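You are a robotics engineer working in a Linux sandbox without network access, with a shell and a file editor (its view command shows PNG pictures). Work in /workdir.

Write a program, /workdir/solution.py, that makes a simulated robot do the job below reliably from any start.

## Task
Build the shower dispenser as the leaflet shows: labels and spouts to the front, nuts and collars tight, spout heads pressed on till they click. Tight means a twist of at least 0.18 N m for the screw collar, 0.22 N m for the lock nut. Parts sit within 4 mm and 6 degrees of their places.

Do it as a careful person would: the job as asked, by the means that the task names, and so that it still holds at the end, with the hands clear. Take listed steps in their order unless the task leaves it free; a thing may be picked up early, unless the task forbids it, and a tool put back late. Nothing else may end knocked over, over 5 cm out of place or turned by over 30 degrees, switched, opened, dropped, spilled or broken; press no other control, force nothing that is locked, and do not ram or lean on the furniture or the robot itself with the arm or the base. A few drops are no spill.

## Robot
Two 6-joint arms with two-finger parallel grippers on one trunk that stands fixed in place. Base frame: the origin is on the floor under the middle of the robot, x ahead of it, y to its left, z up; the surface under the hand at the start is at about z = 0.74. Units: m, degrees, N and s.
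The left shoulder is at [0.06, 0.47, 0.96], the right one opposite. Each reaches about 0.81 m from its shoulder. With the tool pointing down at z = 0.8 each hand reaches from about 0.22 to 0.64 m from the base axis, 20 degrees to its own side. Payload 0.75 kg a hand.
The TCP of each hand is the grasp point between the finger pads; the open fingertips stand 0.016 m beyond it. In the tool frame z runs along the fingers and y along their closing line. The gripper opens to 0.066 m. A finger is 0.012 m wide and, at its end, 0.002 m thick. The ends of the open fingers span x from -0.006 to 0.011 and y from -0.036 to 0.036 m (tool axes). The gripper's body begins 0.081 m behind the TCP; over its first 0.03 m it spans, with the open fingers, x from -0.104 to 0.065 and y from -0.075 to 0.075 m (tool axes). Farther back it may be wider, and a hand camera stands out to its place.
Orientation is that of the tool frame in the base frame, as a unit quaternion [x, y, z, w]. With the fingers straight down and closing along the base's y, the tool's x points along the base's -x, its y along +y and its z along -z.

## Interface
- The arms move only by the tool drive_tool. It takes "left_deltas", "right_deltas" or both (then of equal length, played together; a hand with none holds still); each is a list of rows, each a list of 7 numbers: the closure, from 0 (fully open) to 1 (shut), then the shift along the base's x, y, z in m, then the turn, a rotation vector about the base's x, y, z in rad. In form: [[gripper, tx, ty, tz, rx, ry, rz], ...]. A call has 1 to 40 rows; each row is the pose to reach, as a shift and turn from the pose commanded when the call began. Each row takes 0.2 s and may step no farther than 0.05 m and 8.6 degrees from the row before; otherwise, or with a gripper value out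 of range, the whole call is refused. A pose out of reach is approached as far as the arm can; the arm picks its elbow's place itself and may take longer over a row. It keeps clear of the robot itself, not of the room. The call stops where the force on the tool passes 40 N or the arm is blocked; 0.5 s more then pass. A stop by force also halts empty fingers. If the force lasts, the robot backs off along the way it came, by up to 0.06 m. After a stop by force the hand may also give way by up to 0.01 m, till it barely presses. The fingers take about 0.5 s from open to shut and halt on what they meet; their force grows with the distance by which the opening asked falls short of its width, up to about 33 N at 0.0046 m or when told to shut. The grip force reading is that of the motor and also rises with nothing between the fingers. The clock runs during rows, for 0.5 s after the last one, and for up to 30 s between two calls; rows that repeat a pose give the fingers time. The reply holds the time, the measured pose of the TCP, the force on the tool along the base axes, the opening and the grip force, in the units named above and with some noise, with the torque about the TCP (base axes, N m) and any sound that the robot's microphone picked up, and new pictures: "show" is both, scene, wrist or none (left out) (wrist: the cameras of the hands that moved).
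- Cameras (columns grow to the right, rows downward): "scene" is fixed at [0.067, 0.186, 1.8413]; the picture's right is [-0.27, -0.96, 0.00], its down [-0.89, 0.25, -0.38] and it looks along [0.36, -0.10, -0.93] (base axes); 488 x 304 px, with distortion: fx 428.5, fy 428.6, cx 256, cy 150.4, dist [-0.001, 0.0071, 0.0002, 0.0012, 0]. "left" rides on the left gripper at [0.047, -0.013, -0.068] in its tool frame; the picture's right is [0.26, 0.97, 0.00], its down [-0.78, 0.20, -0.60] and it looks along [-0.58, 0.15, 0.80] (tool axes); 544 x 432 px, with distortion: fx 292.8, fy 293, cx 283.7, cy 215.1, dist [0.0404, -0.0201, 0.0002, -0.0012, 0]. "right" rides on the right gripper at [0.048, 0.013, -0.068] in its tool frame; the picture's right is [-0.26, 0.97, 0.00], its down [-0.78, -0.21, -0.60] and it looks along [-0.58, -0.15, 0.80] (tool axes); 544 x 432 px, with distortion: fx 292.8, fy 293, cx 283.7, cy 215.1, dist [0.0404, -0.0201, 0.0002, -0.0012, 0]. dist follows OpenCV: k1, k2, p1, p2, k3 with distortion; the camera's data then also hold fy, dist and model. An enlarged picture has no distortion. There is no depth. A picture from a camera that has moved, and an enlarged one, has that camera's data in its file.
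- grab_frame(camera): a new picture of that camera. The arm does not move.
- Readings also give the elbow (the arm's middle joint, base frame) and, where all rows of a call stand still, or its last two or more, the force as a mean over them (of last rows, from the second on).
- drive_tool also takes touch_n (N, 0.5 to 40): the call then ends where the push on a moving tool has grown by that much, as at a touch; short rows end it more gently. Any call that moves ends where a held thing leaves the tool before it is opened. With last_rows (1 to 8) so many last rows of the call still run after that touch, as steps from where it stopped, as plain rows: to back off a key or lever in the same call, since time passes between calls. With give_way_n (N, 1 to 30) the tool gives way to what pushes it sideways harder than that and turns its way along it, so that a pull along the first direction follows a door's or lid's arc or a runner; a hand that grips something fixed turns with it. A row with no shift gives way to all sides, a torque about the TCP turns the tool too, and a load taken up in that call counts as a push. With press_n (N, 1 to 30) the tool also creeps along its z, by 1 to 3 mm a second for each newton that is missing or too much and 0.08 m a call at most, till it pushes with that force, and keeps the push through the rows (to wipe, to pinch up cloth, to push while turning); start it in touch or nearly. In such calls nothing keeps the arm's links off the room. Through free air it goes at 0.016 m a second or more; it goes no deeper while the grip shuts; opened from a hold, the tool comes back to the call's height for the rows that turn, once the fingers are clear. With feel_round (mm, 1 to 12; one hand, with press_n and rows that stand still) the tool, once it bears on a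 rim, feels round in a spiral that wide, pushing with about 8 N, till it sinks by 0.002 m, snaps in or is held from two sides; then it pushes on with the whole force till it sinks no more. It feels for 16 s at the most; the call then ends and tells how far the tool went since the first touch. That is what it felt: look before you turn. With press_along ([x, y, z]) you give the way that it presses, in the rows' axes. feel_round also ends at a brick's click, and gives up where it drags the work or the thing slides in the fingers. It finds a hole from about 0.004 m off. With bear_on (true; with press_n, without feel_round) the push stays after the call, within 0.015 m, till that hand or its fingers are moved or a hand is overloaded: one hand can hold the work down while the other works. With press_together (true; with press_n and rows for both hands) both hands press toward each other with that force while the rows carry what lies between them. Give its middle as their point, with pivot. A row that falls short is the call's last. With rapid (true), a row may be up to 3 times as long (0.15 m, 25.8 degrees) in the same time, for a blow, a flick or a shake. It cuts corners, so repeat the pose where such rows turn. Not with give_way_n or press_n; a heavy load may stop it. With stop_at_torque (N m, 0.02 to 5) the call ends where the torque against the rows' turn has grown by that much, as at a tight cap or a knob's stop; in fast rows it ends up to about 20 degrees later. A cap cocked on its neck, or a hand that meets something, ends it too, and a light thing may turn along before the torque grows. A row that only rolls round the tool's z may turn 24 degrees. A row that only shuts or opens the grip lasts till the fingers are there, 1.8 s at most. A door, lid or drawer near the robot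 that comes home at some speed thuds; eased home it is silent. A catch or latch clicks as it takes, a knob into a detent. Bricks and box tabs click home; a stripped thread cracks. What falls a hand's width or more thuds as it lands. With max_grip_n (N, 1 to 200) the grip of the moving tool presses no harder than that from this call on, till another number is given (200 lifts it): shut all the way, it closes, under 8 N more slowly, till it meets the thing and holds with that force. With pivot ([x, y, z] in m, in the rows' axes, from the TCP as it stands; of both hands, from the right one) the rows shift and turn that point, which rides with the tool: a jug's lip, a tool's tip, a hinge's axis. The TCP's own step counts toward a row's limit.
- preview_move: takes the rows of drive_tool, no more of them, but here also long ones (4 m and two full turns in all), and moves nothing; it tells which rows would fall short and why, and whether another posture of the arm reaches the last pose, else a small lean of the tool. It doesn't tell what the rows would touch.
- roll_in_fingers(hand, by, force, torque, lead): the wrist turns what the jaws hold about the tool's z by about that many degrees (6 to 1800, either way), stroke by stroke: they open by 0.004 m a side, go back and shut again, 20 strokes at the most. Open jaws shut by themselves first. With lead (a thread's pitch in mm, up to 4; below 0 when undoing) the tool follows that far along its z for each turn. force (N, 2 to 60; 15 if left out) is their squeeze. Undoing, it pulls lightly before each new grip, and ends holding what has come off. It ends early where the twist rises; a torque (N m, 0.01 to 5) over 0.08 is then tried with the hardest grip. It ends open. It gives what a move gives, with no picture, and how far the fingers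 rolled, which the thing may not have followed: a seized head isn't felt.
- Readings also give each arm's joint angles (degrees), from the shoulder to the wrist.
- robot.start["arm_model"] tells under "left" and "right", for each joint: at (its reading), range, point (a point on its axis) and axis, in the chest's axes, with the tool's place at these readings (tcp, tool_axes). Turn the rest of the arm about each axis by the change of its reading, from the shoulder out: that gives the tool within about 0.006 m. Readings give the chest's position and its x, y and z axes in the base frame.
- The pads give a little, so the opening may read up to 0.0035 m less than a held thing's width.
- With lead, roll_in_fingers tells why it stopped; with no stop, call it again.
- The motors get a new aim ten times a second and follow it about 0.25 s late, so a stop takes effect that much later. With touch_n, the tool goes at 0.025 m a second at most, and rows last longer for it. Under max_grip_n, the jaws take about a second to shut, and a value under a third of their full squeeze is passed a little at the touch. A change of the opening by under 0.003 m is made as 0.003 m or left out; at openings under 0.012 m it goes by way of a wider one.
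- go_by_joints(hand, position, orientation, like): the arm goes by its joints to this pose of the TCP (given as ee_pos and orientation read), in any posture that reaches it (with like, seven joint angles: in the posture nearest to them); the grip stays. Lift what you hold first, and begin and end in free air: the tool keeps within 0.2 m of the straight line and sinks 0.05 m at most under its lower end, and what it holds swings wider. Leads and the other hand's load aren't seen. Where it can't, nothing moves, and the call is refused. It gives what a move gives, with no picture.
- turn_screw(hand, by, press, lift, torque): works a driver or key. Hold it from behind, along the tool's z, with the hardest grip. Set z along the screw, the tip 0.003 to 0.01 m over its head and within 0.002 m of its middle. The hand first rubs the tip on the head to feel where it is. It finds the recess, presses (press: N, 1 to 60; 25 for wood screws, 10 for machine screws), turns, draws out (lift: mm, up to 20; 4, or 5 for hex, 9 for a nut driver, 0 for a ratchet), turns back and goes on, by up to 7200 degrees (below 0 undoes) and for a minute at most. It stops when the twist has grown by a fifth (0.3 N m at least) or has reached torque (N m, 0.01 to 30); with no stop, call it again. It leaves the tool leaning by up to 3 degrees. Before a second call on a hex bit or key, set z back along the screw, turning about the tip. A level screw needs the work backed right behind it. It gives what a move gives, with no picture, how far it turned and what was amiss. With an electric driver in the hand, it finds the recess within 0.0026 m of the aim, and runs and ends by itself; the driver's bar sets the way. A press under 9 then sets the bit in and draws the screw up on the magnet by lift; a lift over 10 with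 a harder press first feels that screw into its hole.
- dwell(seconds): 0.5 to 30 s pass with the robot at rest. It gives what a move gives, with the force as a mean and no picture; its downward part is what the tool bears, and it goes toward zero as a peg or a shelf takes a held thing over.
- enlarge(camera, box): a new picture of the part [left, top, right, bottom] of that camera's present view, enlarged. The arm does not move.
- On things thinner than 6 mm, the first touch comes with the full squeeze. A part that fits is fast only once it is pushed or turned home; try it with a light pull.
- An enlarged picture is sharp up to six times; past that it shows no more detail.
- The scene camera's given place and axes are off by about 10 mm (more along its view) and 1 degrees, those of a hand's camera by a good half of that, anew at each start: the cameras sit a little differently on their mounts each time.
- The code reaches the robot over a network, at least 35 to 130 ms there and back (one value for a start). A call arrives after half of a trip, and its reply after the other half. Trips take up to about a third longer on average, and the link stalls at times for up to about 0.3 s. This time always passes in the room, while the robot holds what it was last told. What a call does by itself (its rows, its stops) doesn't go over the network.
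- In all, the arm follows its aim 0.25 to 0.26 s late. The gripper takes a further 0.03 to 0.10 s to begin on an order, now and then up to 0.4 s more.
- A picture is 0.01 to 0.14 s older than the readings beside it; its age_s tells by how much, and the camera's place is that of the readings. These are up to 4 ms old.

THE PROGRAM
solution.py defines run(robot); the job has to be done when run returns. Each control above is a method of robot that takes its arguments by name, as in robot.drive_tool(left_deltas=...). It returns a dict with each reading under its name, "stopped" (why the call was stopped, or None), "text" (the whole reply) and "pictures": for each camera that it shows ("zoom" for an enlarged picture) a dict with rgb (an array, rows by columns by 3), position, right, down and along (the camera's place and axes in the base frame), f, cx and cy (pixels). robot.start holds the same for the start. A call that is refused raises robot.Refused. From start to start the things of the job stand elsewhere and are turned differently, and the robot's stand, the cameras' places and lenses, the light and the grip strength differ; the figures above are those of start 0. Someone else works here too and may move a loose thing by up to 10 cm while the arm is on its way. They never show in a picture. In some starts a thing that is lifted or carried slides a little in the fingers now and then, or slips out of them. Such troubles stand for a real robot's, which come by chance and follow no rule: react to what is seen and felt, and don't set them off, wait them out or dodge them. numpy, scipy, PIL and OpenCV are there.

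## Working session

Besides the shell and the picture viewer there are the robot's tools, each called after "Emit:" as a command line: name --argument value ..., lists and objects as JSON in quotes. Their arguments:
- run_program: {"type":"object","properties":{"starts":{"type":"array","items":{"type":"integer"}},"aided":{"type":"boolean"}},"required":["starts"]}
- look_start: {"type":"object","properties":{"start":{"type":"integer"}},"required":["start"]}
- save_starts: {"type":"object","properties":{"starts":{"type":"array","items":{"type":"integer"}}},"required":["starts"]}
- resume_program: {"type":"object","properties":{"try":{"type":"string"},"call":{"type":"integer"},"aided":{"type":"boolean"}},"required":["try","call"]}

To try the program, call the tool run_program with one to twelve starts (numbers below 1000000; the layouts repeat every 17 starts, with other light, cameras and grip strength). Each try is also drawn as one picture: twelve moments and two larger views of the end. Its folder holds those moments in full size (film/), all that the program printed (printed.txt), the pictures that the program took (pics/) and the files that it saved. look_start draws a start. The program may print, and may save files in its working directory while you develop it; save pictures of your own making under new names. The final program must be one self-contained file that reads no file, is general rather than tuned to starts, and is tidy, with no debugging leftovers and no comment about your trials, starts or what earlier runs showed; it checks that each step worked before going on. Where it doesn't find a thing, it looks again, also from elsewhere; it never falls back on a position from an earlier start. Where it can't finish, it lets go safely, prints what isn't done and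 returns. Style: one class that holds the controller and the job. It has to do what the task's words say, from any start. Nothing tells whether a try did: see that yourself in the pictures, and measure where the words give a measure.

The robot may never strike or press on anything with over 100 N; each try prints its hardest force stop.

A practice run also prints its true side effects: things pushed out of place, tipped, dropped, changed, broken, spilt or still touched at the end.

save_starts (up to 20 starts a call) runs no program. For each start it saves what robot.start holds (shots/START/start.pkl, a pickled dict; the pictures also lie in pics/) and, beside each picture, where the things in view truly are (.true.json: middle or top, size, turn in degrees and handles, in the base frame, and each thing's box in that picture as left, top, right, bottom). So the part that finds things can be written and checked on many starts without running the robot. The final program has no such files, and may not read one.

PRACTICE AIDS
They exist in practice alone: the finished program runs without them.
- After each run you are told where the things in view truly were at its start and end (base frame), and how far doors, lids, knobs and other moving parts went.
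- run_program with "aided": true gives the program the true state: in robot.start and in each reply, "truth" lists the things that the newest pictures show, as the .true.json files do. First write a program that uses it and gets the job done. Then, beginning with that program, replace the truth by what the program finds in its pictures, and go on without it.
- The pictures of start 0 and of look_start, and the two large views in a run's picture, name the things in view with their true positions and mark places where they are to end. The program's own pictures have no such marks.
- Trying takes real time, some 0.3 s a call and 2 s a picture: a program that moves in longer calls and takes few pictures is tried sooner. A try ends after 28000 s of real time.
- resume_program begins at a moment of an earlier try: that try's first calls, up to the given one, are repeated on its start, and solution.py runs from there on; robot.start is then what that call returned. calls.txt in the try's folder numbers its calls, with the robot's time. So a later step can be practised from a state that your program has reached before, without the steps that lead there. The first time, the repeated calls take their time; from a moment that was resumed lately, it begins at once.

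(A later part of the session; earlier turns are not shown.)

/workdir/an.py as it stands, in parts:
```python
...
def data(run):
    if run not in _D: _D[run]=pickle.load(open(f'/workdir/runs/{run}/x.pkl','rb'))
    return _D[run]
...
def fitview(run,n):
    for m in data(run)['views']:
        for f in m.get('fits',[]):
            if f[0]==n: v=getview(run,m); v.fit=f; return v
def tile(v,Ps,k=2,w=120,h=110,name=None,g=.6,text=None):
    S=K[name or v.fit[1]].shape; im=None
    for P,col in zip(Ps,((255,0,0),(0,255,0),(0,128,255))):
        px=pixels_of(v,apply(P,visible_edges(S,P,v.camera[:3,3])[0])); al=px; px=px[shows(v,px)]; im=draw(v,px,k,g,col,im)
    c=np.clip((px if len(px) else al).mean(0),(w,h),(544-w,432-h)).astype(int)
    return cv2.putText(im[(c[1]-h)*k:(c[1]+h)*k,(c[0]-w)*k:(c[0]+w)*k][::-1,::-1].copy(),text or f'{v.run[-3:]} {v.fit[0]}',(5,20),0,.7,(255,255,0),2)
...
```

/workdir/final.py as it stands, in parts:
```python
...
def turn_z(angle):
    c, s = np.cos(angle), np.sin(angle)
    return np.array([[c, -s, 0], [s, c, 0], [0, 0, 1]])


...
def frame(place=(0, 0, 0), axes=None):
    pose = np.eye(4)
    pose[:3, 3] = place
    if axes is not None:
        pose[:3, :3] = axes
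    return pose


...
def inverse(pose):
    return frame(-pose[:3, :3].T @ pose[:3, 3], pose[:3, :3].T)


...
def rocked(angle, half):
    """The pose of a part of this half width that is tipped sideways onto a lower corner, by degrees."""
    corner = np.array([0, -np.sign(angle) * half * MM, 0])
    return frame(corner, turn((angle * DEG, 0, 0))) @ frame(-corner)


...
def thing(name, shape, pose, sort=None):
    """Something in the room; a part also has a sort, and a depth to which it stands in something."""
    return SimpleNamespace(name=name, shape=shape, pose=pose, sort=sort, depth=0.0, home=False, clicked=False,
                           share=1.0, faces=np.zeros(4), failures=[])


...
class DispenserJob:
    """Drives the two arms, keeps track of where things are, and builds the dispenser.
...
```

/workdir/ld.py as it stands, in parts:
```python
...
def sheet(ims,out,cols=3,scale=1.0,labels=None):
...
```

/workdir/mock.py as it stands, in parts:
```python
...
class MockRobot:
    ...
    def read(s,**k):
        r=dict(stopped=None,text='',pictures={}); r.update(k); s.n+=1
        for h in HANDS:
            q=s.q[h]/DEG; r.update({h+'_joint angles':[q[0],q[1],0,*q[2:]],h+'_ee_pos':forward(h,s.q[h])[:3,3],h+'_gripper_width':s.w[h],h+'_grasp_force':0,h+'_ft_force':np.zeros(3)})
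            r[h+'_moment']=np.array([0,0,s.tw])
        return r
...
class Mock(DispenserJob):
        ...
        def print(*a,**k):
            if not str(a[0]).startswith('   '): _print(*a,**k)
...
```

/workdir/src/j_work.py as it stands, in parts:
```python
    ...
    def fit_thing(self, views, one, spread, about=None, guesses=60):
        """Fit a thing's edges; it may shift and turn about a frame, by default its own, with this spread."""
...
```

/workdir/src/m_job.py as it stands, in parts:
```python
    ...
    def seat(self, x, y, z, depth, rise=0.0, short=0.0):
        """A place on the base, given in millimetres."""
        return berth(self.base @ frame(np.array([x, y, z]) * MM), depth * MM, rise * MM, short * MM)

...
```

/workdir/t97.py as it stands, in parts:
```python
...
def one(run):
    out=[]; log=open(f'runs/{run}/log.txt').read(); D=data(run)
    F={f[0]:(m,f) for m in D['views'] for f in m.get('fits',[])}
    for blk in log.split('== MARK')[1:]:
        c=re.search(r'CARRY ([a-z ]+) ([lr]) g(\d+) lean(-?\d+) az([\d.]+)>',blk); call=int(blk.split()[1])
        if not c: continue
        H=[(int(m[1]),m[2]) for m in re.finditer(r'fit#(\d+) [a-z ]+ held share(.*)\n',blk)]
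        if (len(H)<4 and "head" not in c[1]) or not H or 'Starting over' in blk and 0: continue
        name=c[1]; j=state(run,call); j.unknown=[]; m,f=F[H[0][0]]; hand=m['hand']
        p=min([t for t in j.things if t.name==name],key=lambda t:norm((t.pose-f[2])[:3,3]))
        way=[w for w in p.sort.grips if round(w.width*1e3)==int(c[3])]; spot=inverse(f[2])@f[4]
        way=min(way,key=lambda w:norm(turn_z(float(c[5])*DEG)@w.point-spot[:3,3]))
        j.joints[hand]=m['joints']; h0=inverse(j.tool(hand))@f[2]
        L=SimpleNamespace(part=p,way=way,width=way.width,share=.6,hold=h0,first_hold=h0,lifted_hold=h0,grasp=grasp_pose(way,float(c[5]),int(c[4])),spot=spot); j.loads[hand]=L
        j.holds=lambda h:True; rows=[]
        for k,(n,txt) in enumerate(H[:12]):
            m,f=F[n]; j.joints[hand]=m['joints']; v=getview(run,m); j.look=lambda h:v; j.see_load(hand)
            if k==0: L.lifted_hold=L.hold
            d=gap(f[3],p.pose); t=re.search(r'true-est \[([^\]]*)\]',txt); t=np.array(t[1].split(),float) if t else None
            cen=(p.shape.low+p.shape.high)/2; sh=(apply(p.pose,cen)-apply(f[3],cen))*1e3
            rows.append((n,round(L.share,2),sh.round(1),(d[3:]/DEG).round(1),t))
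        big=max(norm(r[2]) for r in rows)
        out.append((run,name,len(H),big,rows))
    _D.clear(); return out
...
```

```bash
cd /workdir; for d in runs/051_* runs/052_*; do echo == $d; sed -e 's/  */ /g' -e 's/true-est/TE/' $d/log.txt | cut -c1-150 | grep -v fingers; done; grep "RESULT" runs/050_start238/log.txt runs/050_start225/log.txt | sed -e 's/  */ /g' | grep -o "RESULT [a-z ]*\|true-est.*" | paste - - | head -50
```

```text
== runs/051_start238
/workdir/runs/050_start238/c01_152.ck
 fit#7 base rest share 0.70 n823 [ 0.94 -0.38 -0.3 -0.2 0.09 0.05] 
 fit#8 base rest share 0.63 n916 [ 0.77 -0.86 -0.03 -0.17 0.04 0.04] 
 fit#9 drip pan rest share 0.43 n466 [-0.64 1.46 1.99 0.16 7.77 0.1 ] TE [ 5.2 0.4 -0.8] yaw 0 tilt 8
ONBASE [ 1.03 -1.46 3.88 12.17 -0.22 -179.25] False
== MARK c01 157 real 20 cpu 5 sim 349
CARRY drip pan l g2 lean0 az90>270 c0.7 span to [-80.1 0. 6. ]
 fit#10 drip pan rest share 0.77 [ 1.59 -0.16 -0.41 -0. -0. -0.08] TE [ 3.6 0.6 -0.4] yaw 0 tilt 8 
 fit#11 drip pan rest share 0.72 [ 0.32 -1.03 -0.88 0. 0. 0.1 ] TE [3.3 1.6 0.5] yaw 0 tilt 8 
 164 glide z49.2 miss [ 0.88 -0.18 0.78] rot [ 0.19 -0.25 -0.1 ] Fz 3.1 
 fit#12 drip pan rest share 0.64 [-0.05 -0.77 -0.03 -0. 0. -0.13] TE [3.4 2.4 0.5] yaw 0 tilt 8 
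 166 glide z21.5 miss [0.09 0.71 0.47] rot [0.21 0.19 0.32] Fz 3.8 
 168 glide z26.6 miss [-0.84 0.57 -2.02] rot [0.19 0.36 0.08] Fz -6.0 
 fit#13 drip pan held share 0.74 [-0. 1.06 0.28 0.01 -0.13 0.11] tilt 7.4 TE [3.1 1.8 0.1] yaw 0 tilt 8
 fit#14 drip pan held share 0.80 [ 0. 0.05 -0.07 -0.02 -0.16 -0.04] tilt 0.1 TE [3.2 2. 0.4] yaw 0 tilt 0
 172 glide z15.0 miss [ 0.18 -1.67 1.91] rot [-0.33 -0.16 -0.1 ] Fz 3.1 
 173 glide z15.0 miss [-1.51 1.5 -1.69] rot [0.14 0.34 0.09] Fz 1.2 
 174 glide z15.0 miss [ 0.08 0.27 -0.19] rot [ 0.06 0.18 -0.02] Fz 2.6 
 175 glide* z4.8 miss [ 0.86 -0.57 3.69] rot [-0.29 -0.23 0.04] Fz 7.0 
 176 glide* z2.8 miss [ 0.95 -2.49 3.4 ] rot [-0.37 -0.27 0.13] Fz 3.4 
 TAP 1 stuck 0.2 at [ 0.98 -2.48 0.43 -0.57 -179.86] TE [4.1 2.4 0.8] yaw 0 tilt 0
 INSERTED drip pan taps 1
 179 glide z51.8 miss [-0.39 0.41 -1.46] rot [-0.05 0.16 -0.06] Fz -4.4 
 180 glide z90.3 miss [ 0.51 0.06 -1.24] rot [-0.02 0. 0.17] Fz -4.9 
 fit#15 drip pan rest share 0.61 [-1.22 -1.01 0.74 0. 0. -0.01] TE [ 4.2 0. -0.7] yaw 0 tilt 0 
 RESULT drip pan [ -1.2 -1.03 0.74 0. 0. 179.99] TE [ 4.2 0. -0.7] yaw 0 tilt 0
 fit#16 base rest share 0.70 n558 [ 0.38 -0.7 -0.16 -0.21 0.1 0.02] 
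 fit#17 base rest share 0.71 n652 [ 0.5 0.34 -0.54 0.14 -0.26 0.1 ] 
 fit#18 drip pan rest share 0.66 n455 [ 0.3 -0.33 -0.31 -0.05 0.04 0.07] TE [ 4.5 -0.3 -0.4] yaw 0 tilt 0
ONBASE [ -1.5 -0.7 0.42 0.07 0.07 -179.94] True
DONE 187 99
== runs/052_start225
/workdir/runs/050_start225/c01_150.ck
 fit#8 base rest share 0.79 n397 [ 1.33 0.87 -0.43 0.03 -0.13 -0.12] 
 fit#9 base rest share 0.72 n818 [ 0.24 0.66 -0.42 0.24 -0.08 0.13] 
 fit#10 drip pan rest share 0.68 n377 [-0.65 2.08 0.23 0.99 0.4 0.55] TE [ 0.1 -2.7 1.7] yaw 0 tilt 2
ONBASE [ 0.99 -2.3 1.31 0.62 -1.55 -179.46] True
== MARK c01 155 real 32 cpu 3 sim 313
CARRY drip pan l g2 lean0 az270>90 c0.7 span to [-80.1 0. 6. ]
 fit#11 drip pan rest share 0.60 [-0.43 -3.16 -0.07 -0. 0. -0.14] TE [0.5 0.4 1.8] yaw 0 tilt 2 
 fit#12 drip pan rest share 0.91 [-0.24 0.22 0.18 0. 0. -0.34] TE [0.7 0.2 1.6] yaw 0 tilt 2 
 162 glide z51.3 miss [ 0.49 -0.88 -0.06] rot [-0.07 0.04 0.27] Fz 2.5 
 fit#13 drip pan rest share 0.87 [-0.01 -0.39 0.48 -0. -0. 0.05] TE [0.8 0.6 1.1] yaw 0 tilt 2 
 164 glide z23.7 miss [-0.26 0.39 -0.28] rot [-0.13 -0.05 -0.28] Fz 2.7 
 166 glide z25.9 miss [-0.68 -0.34 -2.01] rot [ 0.05 0.16 -0.18] Fz -6.2 
 fit#14 drip pan held share 0.70 [ 0. 0.1 0.33 -0.01 0.2 -0.15] tilt 1.2 TE [1.5 1. 0.8] yaw 0 tilt 2
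 fit#15 drip pan held share 0.76 [ 0. 0.03 0.11 -0. 0.12 -0.08] tilt 0.3 TE [0.6 0.3 0.6] yaw 0 tilt 1
 170 glide z15.0 miss [-0.96 1.44 -1.86] rot [0.28 0.15 0.11] Fz 2.7 
 171 glide z15.0 miss [ 0.15 -0.08 -0.77] rot [-0.08 0.14 0.3 ] Fz -5.2 
 172 glide* z4.2 miss [0.61 0.17 1.75] rot [-0.2 -0.14 -0.13] Fz 4.8 
 TAP 1 stuck -0.0 at [ 0.6 0.18 -0.23 0.31 179.87] TE [ 1.4 -0.1 1. ] yaw 0 tilt 1
 INSERTED drip pan taps 1
 175 glide z50.4 miss [-0.55 0.91 1.46] rot [-0.11 -0.03 0.2 ] Fz -4.9 
 176 glide z91.8 miss [-0.02 1.42 0.34] rot [ 0.14 -0.04 0. ] Fz -5.6 
 fit#16 drip pan rest share 0.91 [-0.28 0. -1.74 0. 0. -0. ] TE [1.3 1.1 1.7] yaw 0 tilt 0 
 RESULT drip pan [ -0.28 -0. -1.74 0. 0. 180. ] TE [1.3 1.1 1.7] yaw 0 tilt 0
 fit#17 base rest share 0.79 n674 [ 0.27 -0.02 -0.12 0.01 0.25 0. ] 
 fit#18 base rest share 0.73 n652 [-0.09 0.26 -0.17 0.42 -0.02 0.21] 
 fit#19 drip pan rest share 0.68 n398 [ 0.3 -1.06 1.4 -0.01 -0.14 0.02] TE [1.5 0.1 0.3] yaw 0 tilt 0
ONBASE [ -0.58 1.06 -0.34 -0.22 0.02 -179.99] True
DONE 183 127
RESULT drip pan 	true-est [ 4.6 -1. 1.1] yaw 0 tilt 8
RESULT drip grid 	true-est [ 2.8 -0.2 -0.9] yaw 0 tilt 8
RESULT drip grid 	true-est [3.5 0.7 2.2] yaw 0 tilt 8
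RESULT body wash sign 	true-est [5.1 0.6 0.9] yaw 0 tilt 0
RESULT conditioner sign 	true-est [4.6 0.3 0.9] yaw 0 tilt 0
RESULT shampoo sign 	true-est [3.8 0.1 1.1] yaw 0 tilt 0
RESULT body wash flask 	true-est [ 3.4 0.3 -0.7] yaw 0 tilt 0
RESULT conditioner flask 	true-est [ 3.6 -0.2 0.3] yaw 0 tilt 0
RESULT shampoo flask 	true-est [3.3 0.7 0.1] yaw 0 tilt 0
RESULT locking yoke 	true-est [ 3. -0. 0.3] yaw 0 tilt 0
RESULT locking yoke 	true-est [3.4 0.1 0. ] yaw 0 tilt 0
RESULT lock nut 	RESULT lock nut 
RESULT lock nut 	RESULT pump insert 
true-est [3.6 0.6 0.2] yaw -3 tilt 0	RESULT pump insert 
true-est [3.8 0.8 0.4] yaw -3 tilt 0	RESULT pump insert 
true-est [5.2 1.1 0.3] yaw -3 tilt 0	RESULT screw collar 
true-est [ 5.9 -0.9 0.4] yaw 2 tilt 0	RESULT screw collar 
true-est [ 3.5 0.3 -1.3] yaw 2 tilt 0	RESULT screw collar 
true-est [ 5. 0.9 -0.2] yaw -3 tilt 0	RESULT screw collar 
true-est [ 4.8 73.1 -1.2] yaw 4 tilt 0	RESULT spout head 
true-est [ 4.8 0.7 -0.9] yaw 0 tilt 1	RESULT spout head 
true-est [8.4 1.2 1. ] yaw 0 tilt 0	RESULT spout head 
true-est [4.6 0.4 1. ] yaw 0 tilt 2	RESULT spout head 
true-est [ 5.4 73.9 1.7] yaw 0 tilt 2	RESULT drip pan 
true-est [ 0.6 -4.6 1.9] yaw 0 tilt 2	RESULT drip grid 
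true-est [ 1.1 -0.3 -0. ] yaw 0 tilt 2	RESULT drip grid 
true-est [ 0.8 -0.4 0.3] yaw 0 tilt 2	RESULT body wash sign 
true-est [ 1.3 -0.2 0.6] yaw 0 tilt 0	RESULT conditioner sign 
true-est [1.3 0.3 0.8] yaw 0 tilt 0	RESULT shampoo sign 
true-est [ 0. -0.8 0.7] yaw 0 tilt 0	RESULT body wash flask 
true-est [ 1. 1.2 -0.1] yaw 0 tilt 0	RESULT conditioner flask 
true-est [ 0.3 0.6 -0.1] yaw 0 tilt 0	RESULT shampoo flask 
true-est [-0.1 -0.1 -0.1] yaw 0 tilt 0	RESULT locking yoke 
true-est [-0.3 -0.1 0.2] yaw 0 tilt 0	RESULT locking yoke 
true-est [ 1.2 -0.3 0.1] yaw 0 tilt 0	RESULT lock nut 
RESULT lock nut 	RESULT pump insert 
true-est [1.5 1.3 0.9] yaw 7 tilt 0	RESULT pump insert 
true-est [ 0. -0.6 1.2] yaw 7 tilt 0	RESULT pump insert 
true-est [1.9 0.9 0.7] yaw 7 tilt 0	RESULT pump insert 
true-est [1.6 1.5 0.8] yaw -6 tilt 0	RESULT screw collar 
true-est [ 17. -295.6 -126.4] yaw 2 tilt 0	RESULT screw collar 
true-est [ 1.2 0.7 -0.2] yaw -5 tilt 0	RESULT screw collar 
true-est [ 1.5 0.7 -1. ] yaw -3 tilt 0	RESULT screw collar 
true-est [ 1.5 1.4 -1. ] yaw -3 tilt 0	RESULT spout head 
true-est [-0.6 -0. 0. ] yaw 1 tilt 1	RESULT spout head 
true-est [1.4 0.6 0.3] yaw 0 tilt 1	RESULT spout head 
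true-est [ 1.1 72. 0.9] yaw 0 tilt 1	
```

```bash
cd /workdir; cat > t100.py <<'E'
exec(open('/workdir/an.py').read().split("if __name__")[0])
def case(run,ids):
    V=[fitview(run,n) for n in ids[:2]]; D=data(run); base=D['base']
    for v in V: v.camera=base@inverse(v.fit[3])@v.camera
    f=[f for m in D['views'] for f in m.get('fits',[]) if f[0]==ids[2]][0]
    return V,base,f[3]
CASES=[('051_start238',(7,8,9)),('051_start238',(16,17,18)),('052_start225',(8,9,10)),('052_start225',(17,18,19))]
if __name__=='__main__':
    L=[]
    for run,ids in CASES[2:]:
        V,base,P=case(run,ids)
        for v in V: L.append(tile(v,[P],3,170,130,'drip pan'))
    sheet(L,'v/a.png',2,.85)
E
python t100.py
```

```text
(no output)
```

View /workdir/v/a.png

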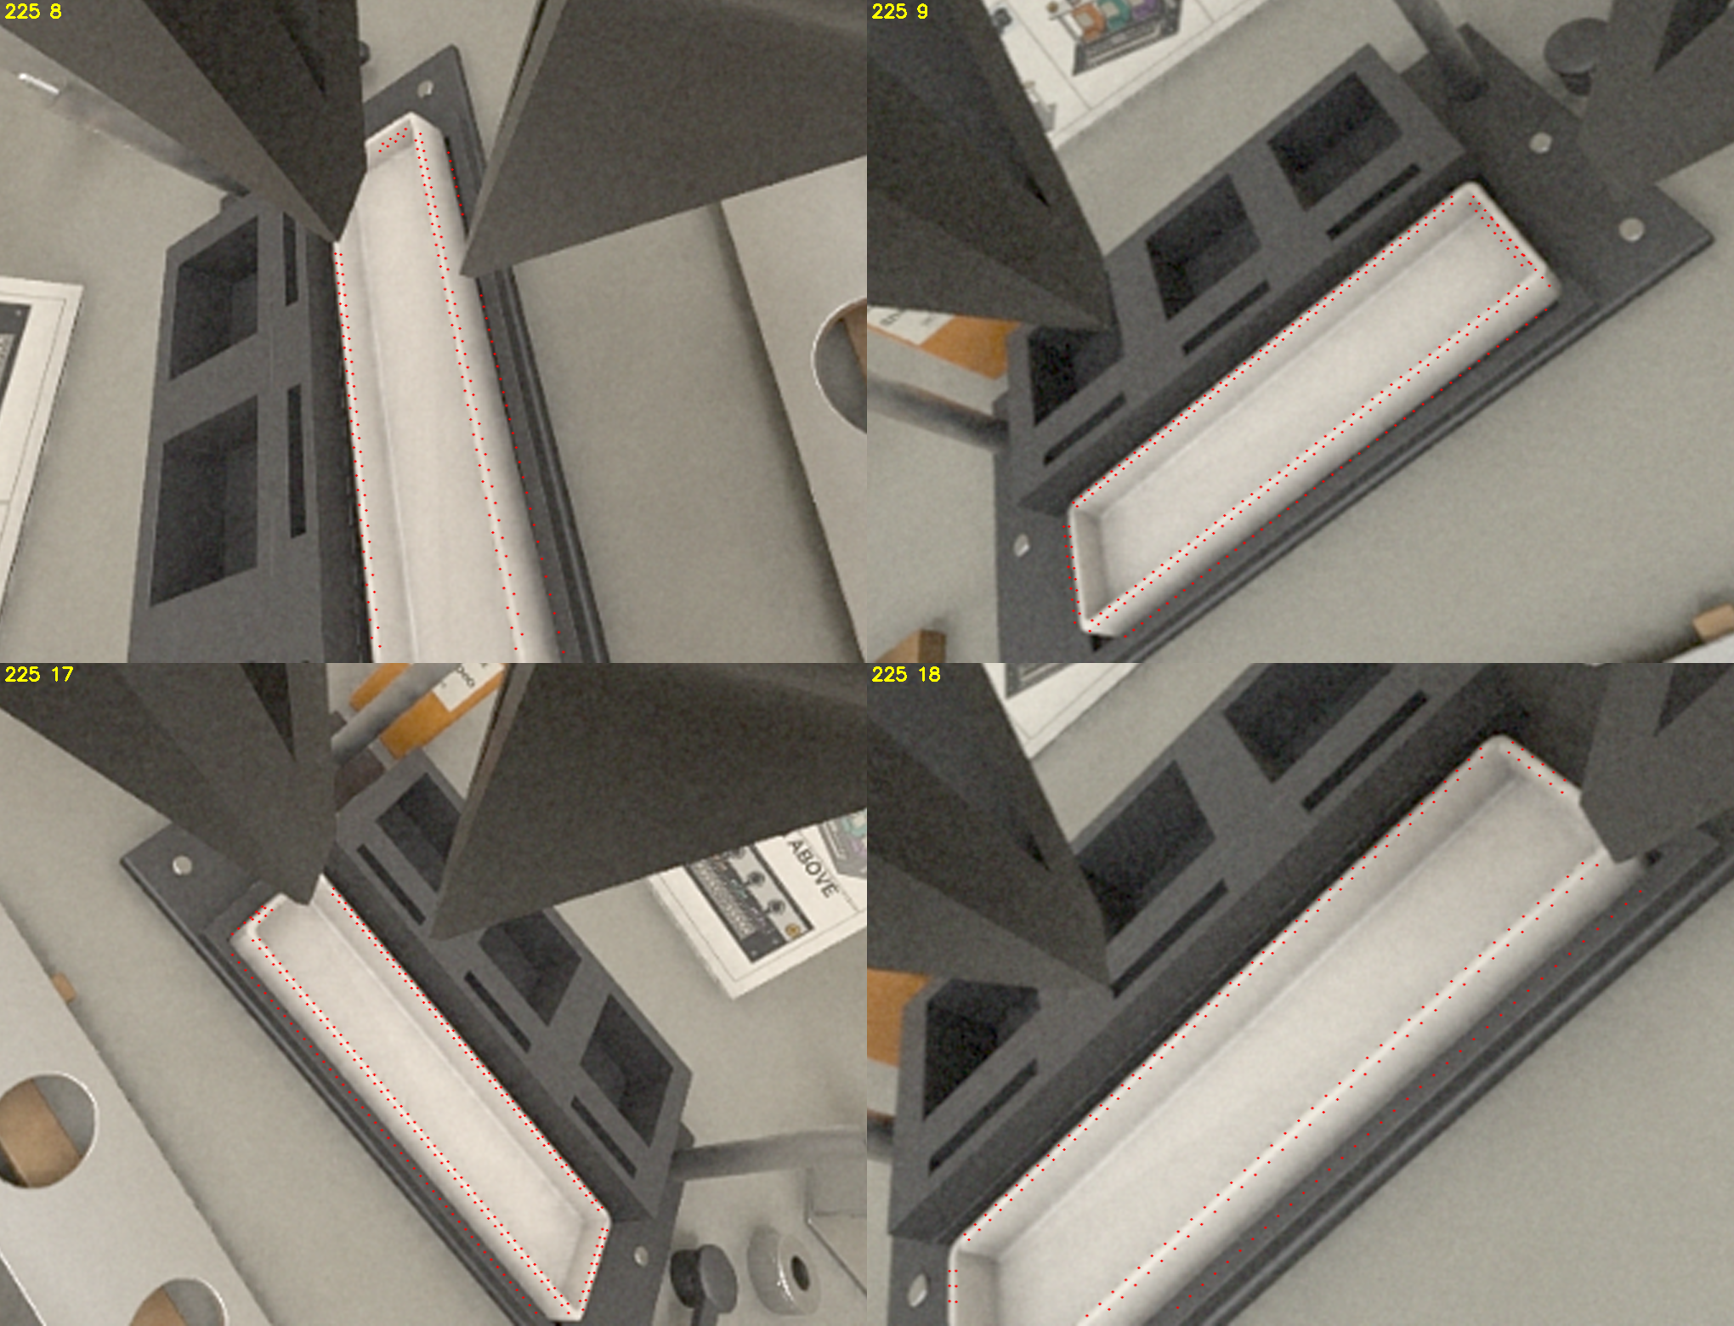

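```bash
cd /workdir; cat > t101.py <<'E'
exec(open('/workdir/t100.py').read().split("\nif __name__=='__main__':\n    L=[]\n    for run,ids in CASES")[0])
Z=frame(axes=turn_z(np.pi/2))
TILTS=[np.eye(4)]+[frame((0,s*3*MM,0))@rocked(s*1.75,100) for s in (-1,1)]+[frame((s*2*MM,0,0))@inverse(Z)@rocked(s*7.7,23)@Z for s in (-1,1)]+[frame((0,0,6*MM))]
for run,ids in CASES:
    V,base,P=case(run,ids); seat=base@frame(np.array([-80.1,0,6])*MM)
    j=DispenserJob.__new__(DispenserJob); p=thing('drip pan',PAN.shape,seat,PAN); j.things=[thing('base',BASE,base),p]
    print(run,ids)
    for T in TILTS:
        p.pose=seat@T; t0=time.time()
        f=j.fit_thing(V,p,np.r_[1.5*MM,1.5*MM,.3*MM,.1*DEG,.4*DEG,.5*DEG])
        print('  ',six(gap(seat,seat@T)),'->',six(gap(seat,f.pose)),'%.3f'%f.share,f.count,'ev %.0f'%(f.count*(f.share-.35)),'%.1fs'%(time.time()-t0))
E
python t101.py
```

```text
051_start238 (7, 8, 9)
   [0. 0. 0. 0. 0. 0.] -> [-0.35 -1.01  0.03  0.01 -0.15  0.06] 0.416 456 ev 30 0.0s
   [ 0.   -2.95  3.05 -1.75  0.   -0.  ] -> [-1.99 -2.38  3.   -1.72 -0.23 -0.42] 0.400 456 ev 23 0.0s
   [ 0.    2.95  3.05  1.75 -0.   -0.  ] -> [-1.95  0.64  2.94  1.73 -0.21  0.61] 0.400 458 ev 23 0.0s
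   [-1.79  0.    3.08 -0.    7.7  -0.  ] -> [-7.97 -1.08  3.59  0.    7.74  0.18] 0.467 561 ev 66 0.0s
   [ 1.79  0.    3.08  0.   -7.7  -0.  ] -> [ 1.71 -1.52  3.19 -0.02 -7.95  0.19] 0.427 466 ev 36 0.0s
   [0. 0. 6. 0. 0. 0.] -> [-4.   -0.79  5.87 -0.01 -0.21  0.21] 0.402 466 ev 24 0.0s
051_start238 (16, 17, 18)
   [0. 0. 0. 0. 0. 0.] -> [-1.19 -0.66  0.03  0.   -0.13  0.03] 0.659 455 ev 141 0.0s
   [ 0.   -2.95  3.05 -1.75  0.   -0.  ] -> [-3.25 -3.66  2.83 -1.72  0.28 -1.04] 0.565 456 ev 98 0.0s
   [ 0.    2.95  3.05  1.75 -0.   -0.  ] -> [-3.32  2.56  2.76  1.71  0.43  1.19] 0.577 453 ev 103 0.0s
   [-1.79  0.    3.08 -0.    7.7  -0.  ] -> [-7.46 -0.81  3.61  0.    6.98  0.06] 0.523 454 ev 79 0.0s
   [ 1.79  0.    3.08  0.   -7.7  -0.  ] -> [ 1.14 -0.77  2.9  -0.   -7.81  0.02] 0.545 455 ev 89 0.0s
   [0. 0. 6. 0. 0. 0.] -> [-4.95 -1.03  5.69 -0.    0.07  0.08] 0.444 455 ev 43 0.0s
052_start225 (8, 9, 10)
   [0. 0. 0. 0. 0. 0.] -> [ 1.75 -4.74  0.06 -0.04 -0.26  1.02] 0.675 377 ev 122 0.0s
   [ 0.   -2.95  3.05 -1.75  0.   -0.  ] -> [-0.29 -5.42  3.06 -1.76  0.08  0.06] 0.716 374 ev 137 0.0s
   [ 0.    2.95  3.05  1.75 -0.   -0.  ] -> [-0.39  2.54  2.98  1.69  0.09  2.03] 0.592 374 ev 91 0.0s
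   [-1.79 -0.    3.08 -0.    7.7  -0.  ] -> [-4.44  0.43  3.44  0.03  7.15  1.06] 0.461 377 ev 42 0.0s
   [ 1.79  0.    3.08  0.   -7.7  -0.  ] -> [ 3.24  1.02  3.2  -0.08 -7.14  0.96] 0.518 381 ev 64 0.0s
   [0. 0. 6. 0. 0. 0.] -> [-2.32 -1.71  5.8  -0.03  0.52  1.1 ] 0.613 372 ev 98 0.0s
052_start225 (17, 18, 19)
   [0. 0. 0. 0. 0. 0.] -> [-0.73  1.03 -0.13 -0.01  0.13  0.  ] 0.682 397 ev 132 0.0s
   [ 0.   -2.95  3.05 -1.75  0.   -0.  ] -> [-2.82 -2.33  2.91 -1.72  0.19 -0.95] 0.536 393 ev 73 0.0s
   [ 0.    2.95  3.05  1.75 -0.   -0.  ] -> [-2.88  2.01  2.91  1.72  0.39  1.03] 0.571 396 ev 87 0.0s
   [-1.79 -0.    3.08 -0.    7.7  -0.  ] -> [-7.   -0.29  3.7   0.    6.92 -0.05] 0.506 415 ev 65 0.0s
   [ 1.79  0.    3.08  0.   -7.7  -0.  ] -> [-3.24 -0.38  2.26  0.   -7.86 -0.16] 0.464 395 ev 45 0.0s
   [0. 0. 6. 0. 0. 0.] -> [-2.2   2.41  5.83  0.01  0.06 -0.05] 0.410 396 ev 24 0.0s
```

```bash
cd /workdir; sed -i 's/CASES\[2:\]/CASES[:2]/' t100.py; python t100.py
```

```text
(no output)
```

View /workdir/v/a.png

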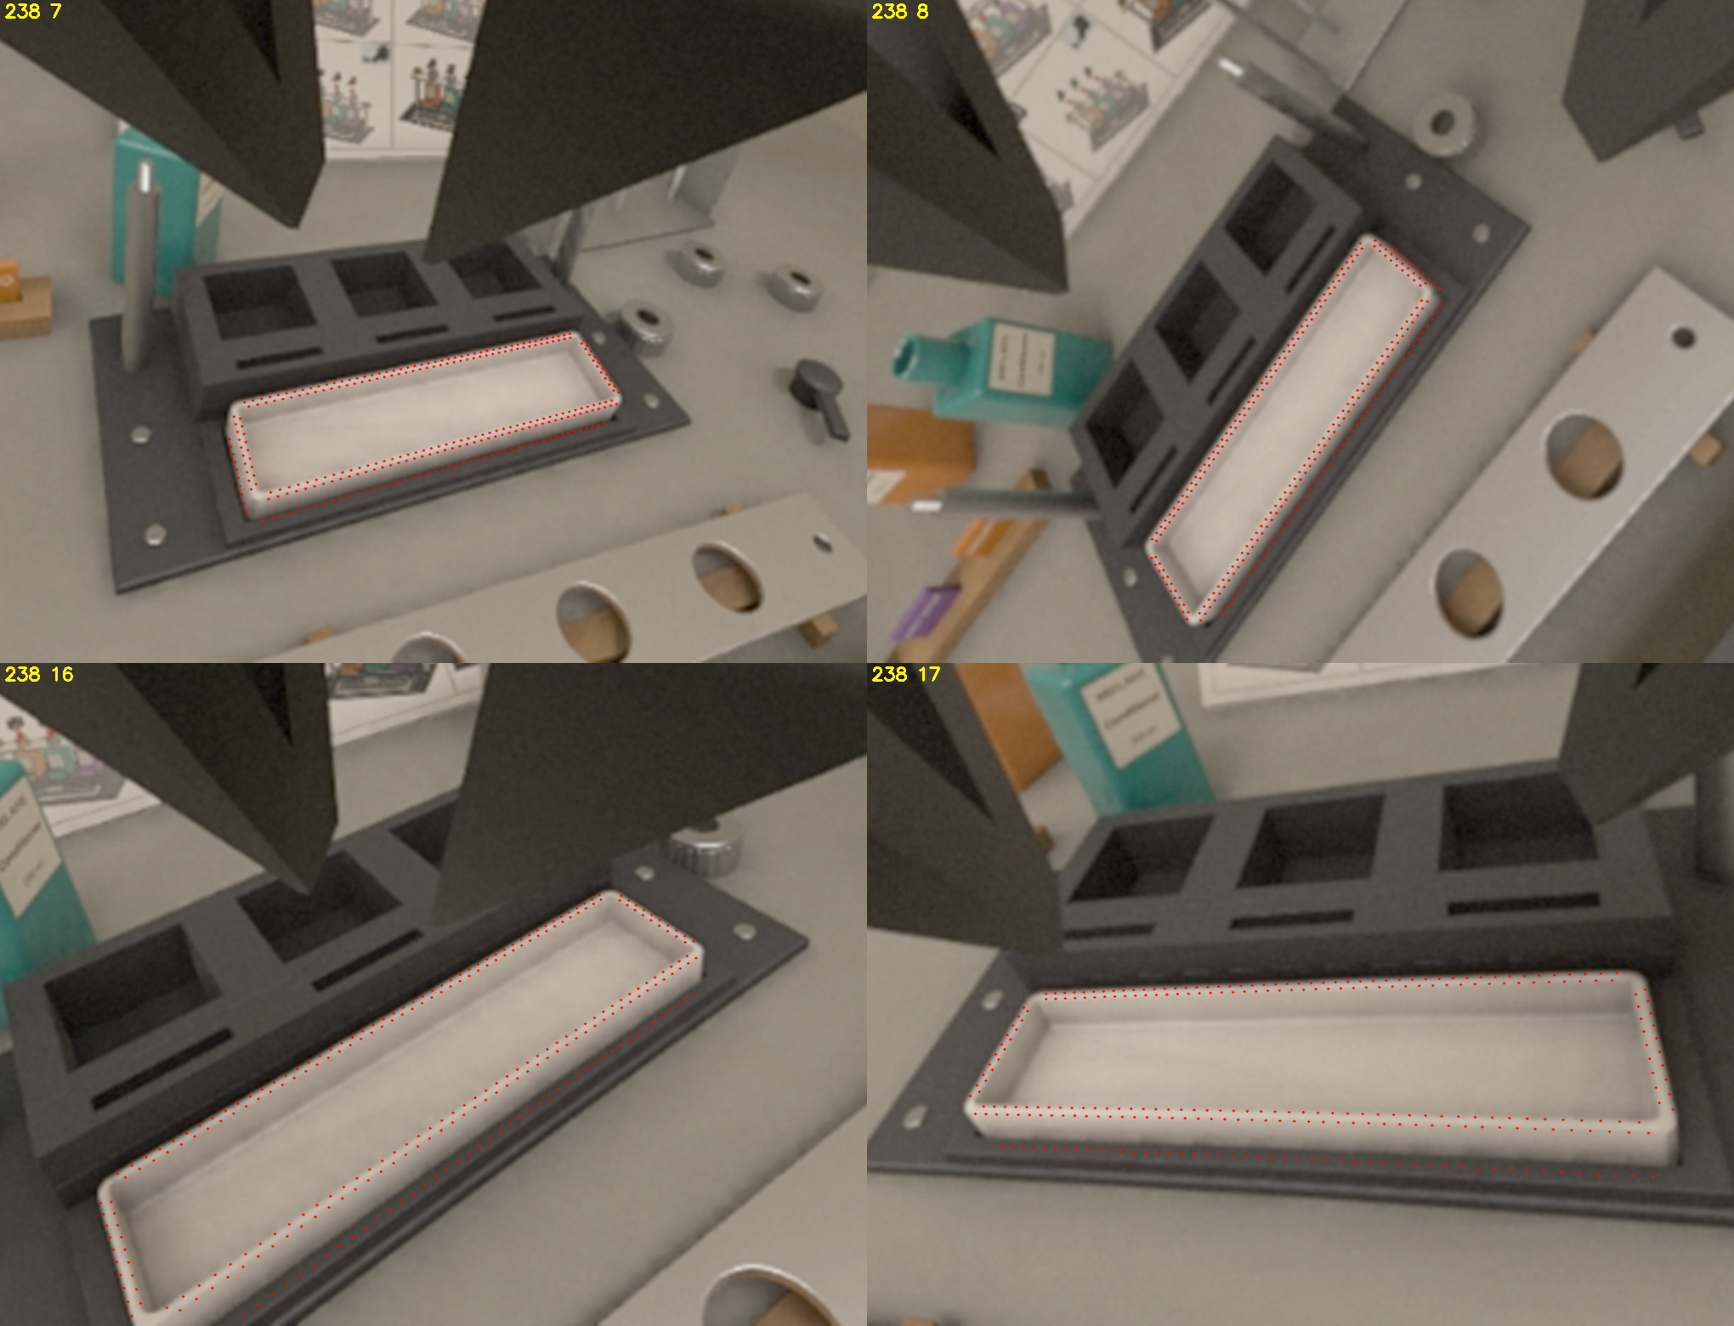

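```bash
cd /workdir; grep -n "look(.*,\|lookouts(\|peer(" src/*.py; grep -n "def read_label" -A28 src/l_stock.py
```

```text
src/h_ctrl.py:115:    def look(self, hand, box=None):
src/h_ctrl.py:134:    def lookouts(self, spot, hands, side, count):
src/h_ctrl.py:152:    def peer(self, spot, hands=HANDS, side=UP, choice=60):
src/h_ctrl.py:154:        for hand, goal in itertools.chain.from_iterable(self.lookouts(spot, hands, side, choice)[:2] for _ in range(3)):
src/h_ctrl.py:252:            view = self.peer(spot, [hand], choice=1)
src/j_work.py:52:            view = self.peer(part.pose[:3, 3], [hand], unit(self.base[:3, :3] @ (-0.7, 0.5 * SIDE[hand], 1)))
src/j_work.py:99:        fit = self.fit_load(self.look(hand), load)
src/j_work.py:113:            self.see_resting(self.peer(part.pose[:3, 3], [hand]), part)
src/j_work.py:117:            self.see_resting(self.look(hand), part, spread)
src/j_work.py:252:        self.see_resting(self.look(hand), part, 2 * MM, 1.5 * MM)
src/l_stock.py:54:                views.append(self.peer(spot, choice=1 if attempt else 60))
src/l_stock.py:63:            views = views or [self.peer(apply(flask.pose, 0.06 * UP), side=side)]
src/l_stock.py:73:        view = self.peer(apply(sign.pose, 20 * MM * UP), side=unit(side * sign.pose[:3, 0] + 0.7 * UP))
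src/m_job.py:133:        views = [self.peer(spot + shift, side=unit(UP + 6 * shift)) for shift in shifts]
59:    def read_label(self, flask, views):
60-        """Take the face of a flask that most likely bears the label as its front; look at it till that is sure."""
61-        for _ in range(4):
62-            side = unit(0.7 * UP - flask.pose[:3, 0])
63-            views = views or [self.peer(apply(flask.pose, 0.06 * UP), side=side)]
64-            flask.faces = flask.faces + sum(label_signs(view, self.things, flask) for view in views)
65-            face, views = flask.faces.argmax(), []
66-            flask.pose, flask.faces = flask.pose @ frame(axes=turn_z(face * np.pi / 2)), np.roll(flask.faces, -face)
67-            if flask.faces[0] - flask.faces[1:].max() > 0.2:
68-                return
69-
70-    def read_sign(self, sign):
71-        """Look a sign in the face; the end of a fallen one that bears the pale lettering is taken as its top."""
72-        side = np.sign(sign.pose[:3, 0] @ (-0.2, 0, 1))
73-        view = self.peer(apply(sign.pose, 20 * MM * UP), side=unit(side * sign.pose[:3, 0] + 0.7 * UP))
74-        self.see_resting(view, sign, tilts=() if is_lying(sign.pose) else SIGN_TILTS)
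75-        top, foot = (apply(sign.pose, np.array([(2.5 * side, y, z) for y in range(-16, 17) for z in heights]) * MM)
76-                     for heights in ((24, 27), (7, 10)))
77-        clear = ~np.any([hidden_among(self.things, band, view.camera[:3, 3]) for band in (top, foot)], 0)
78-        paler = (colours(view, pixels_of(view, foot)) - colours(view, pixels_of(view, top))).mean(1)
79-        if is_lying(sign.pose) and paler[clear].sum() > 0:
80-            sign.pose = sign.pose @ frame(34 * MM * UP, turn_y(np.pi))
81-
82-    def take_stock(self, views):
83-        """Find the leaflet, every part and the racks that some of them stand in."""
84-        views = [self.locate_view(view) for view in views + self.survey()]
85-        behind = level_grid(self.base[:2, 3] + (0.2, 0), (0.16, 0.4), CELL)
86-        for sort in [LEAFLET] + FLASKS + [PUMP] * 3 + [YOKE, PAN, GRID] + SIGNS + [HEAD] * 3 + [NUT] * 2 + [COLLAR] * 3:
87-            part = thing(sort.name, sort.shape, None, sort)
```

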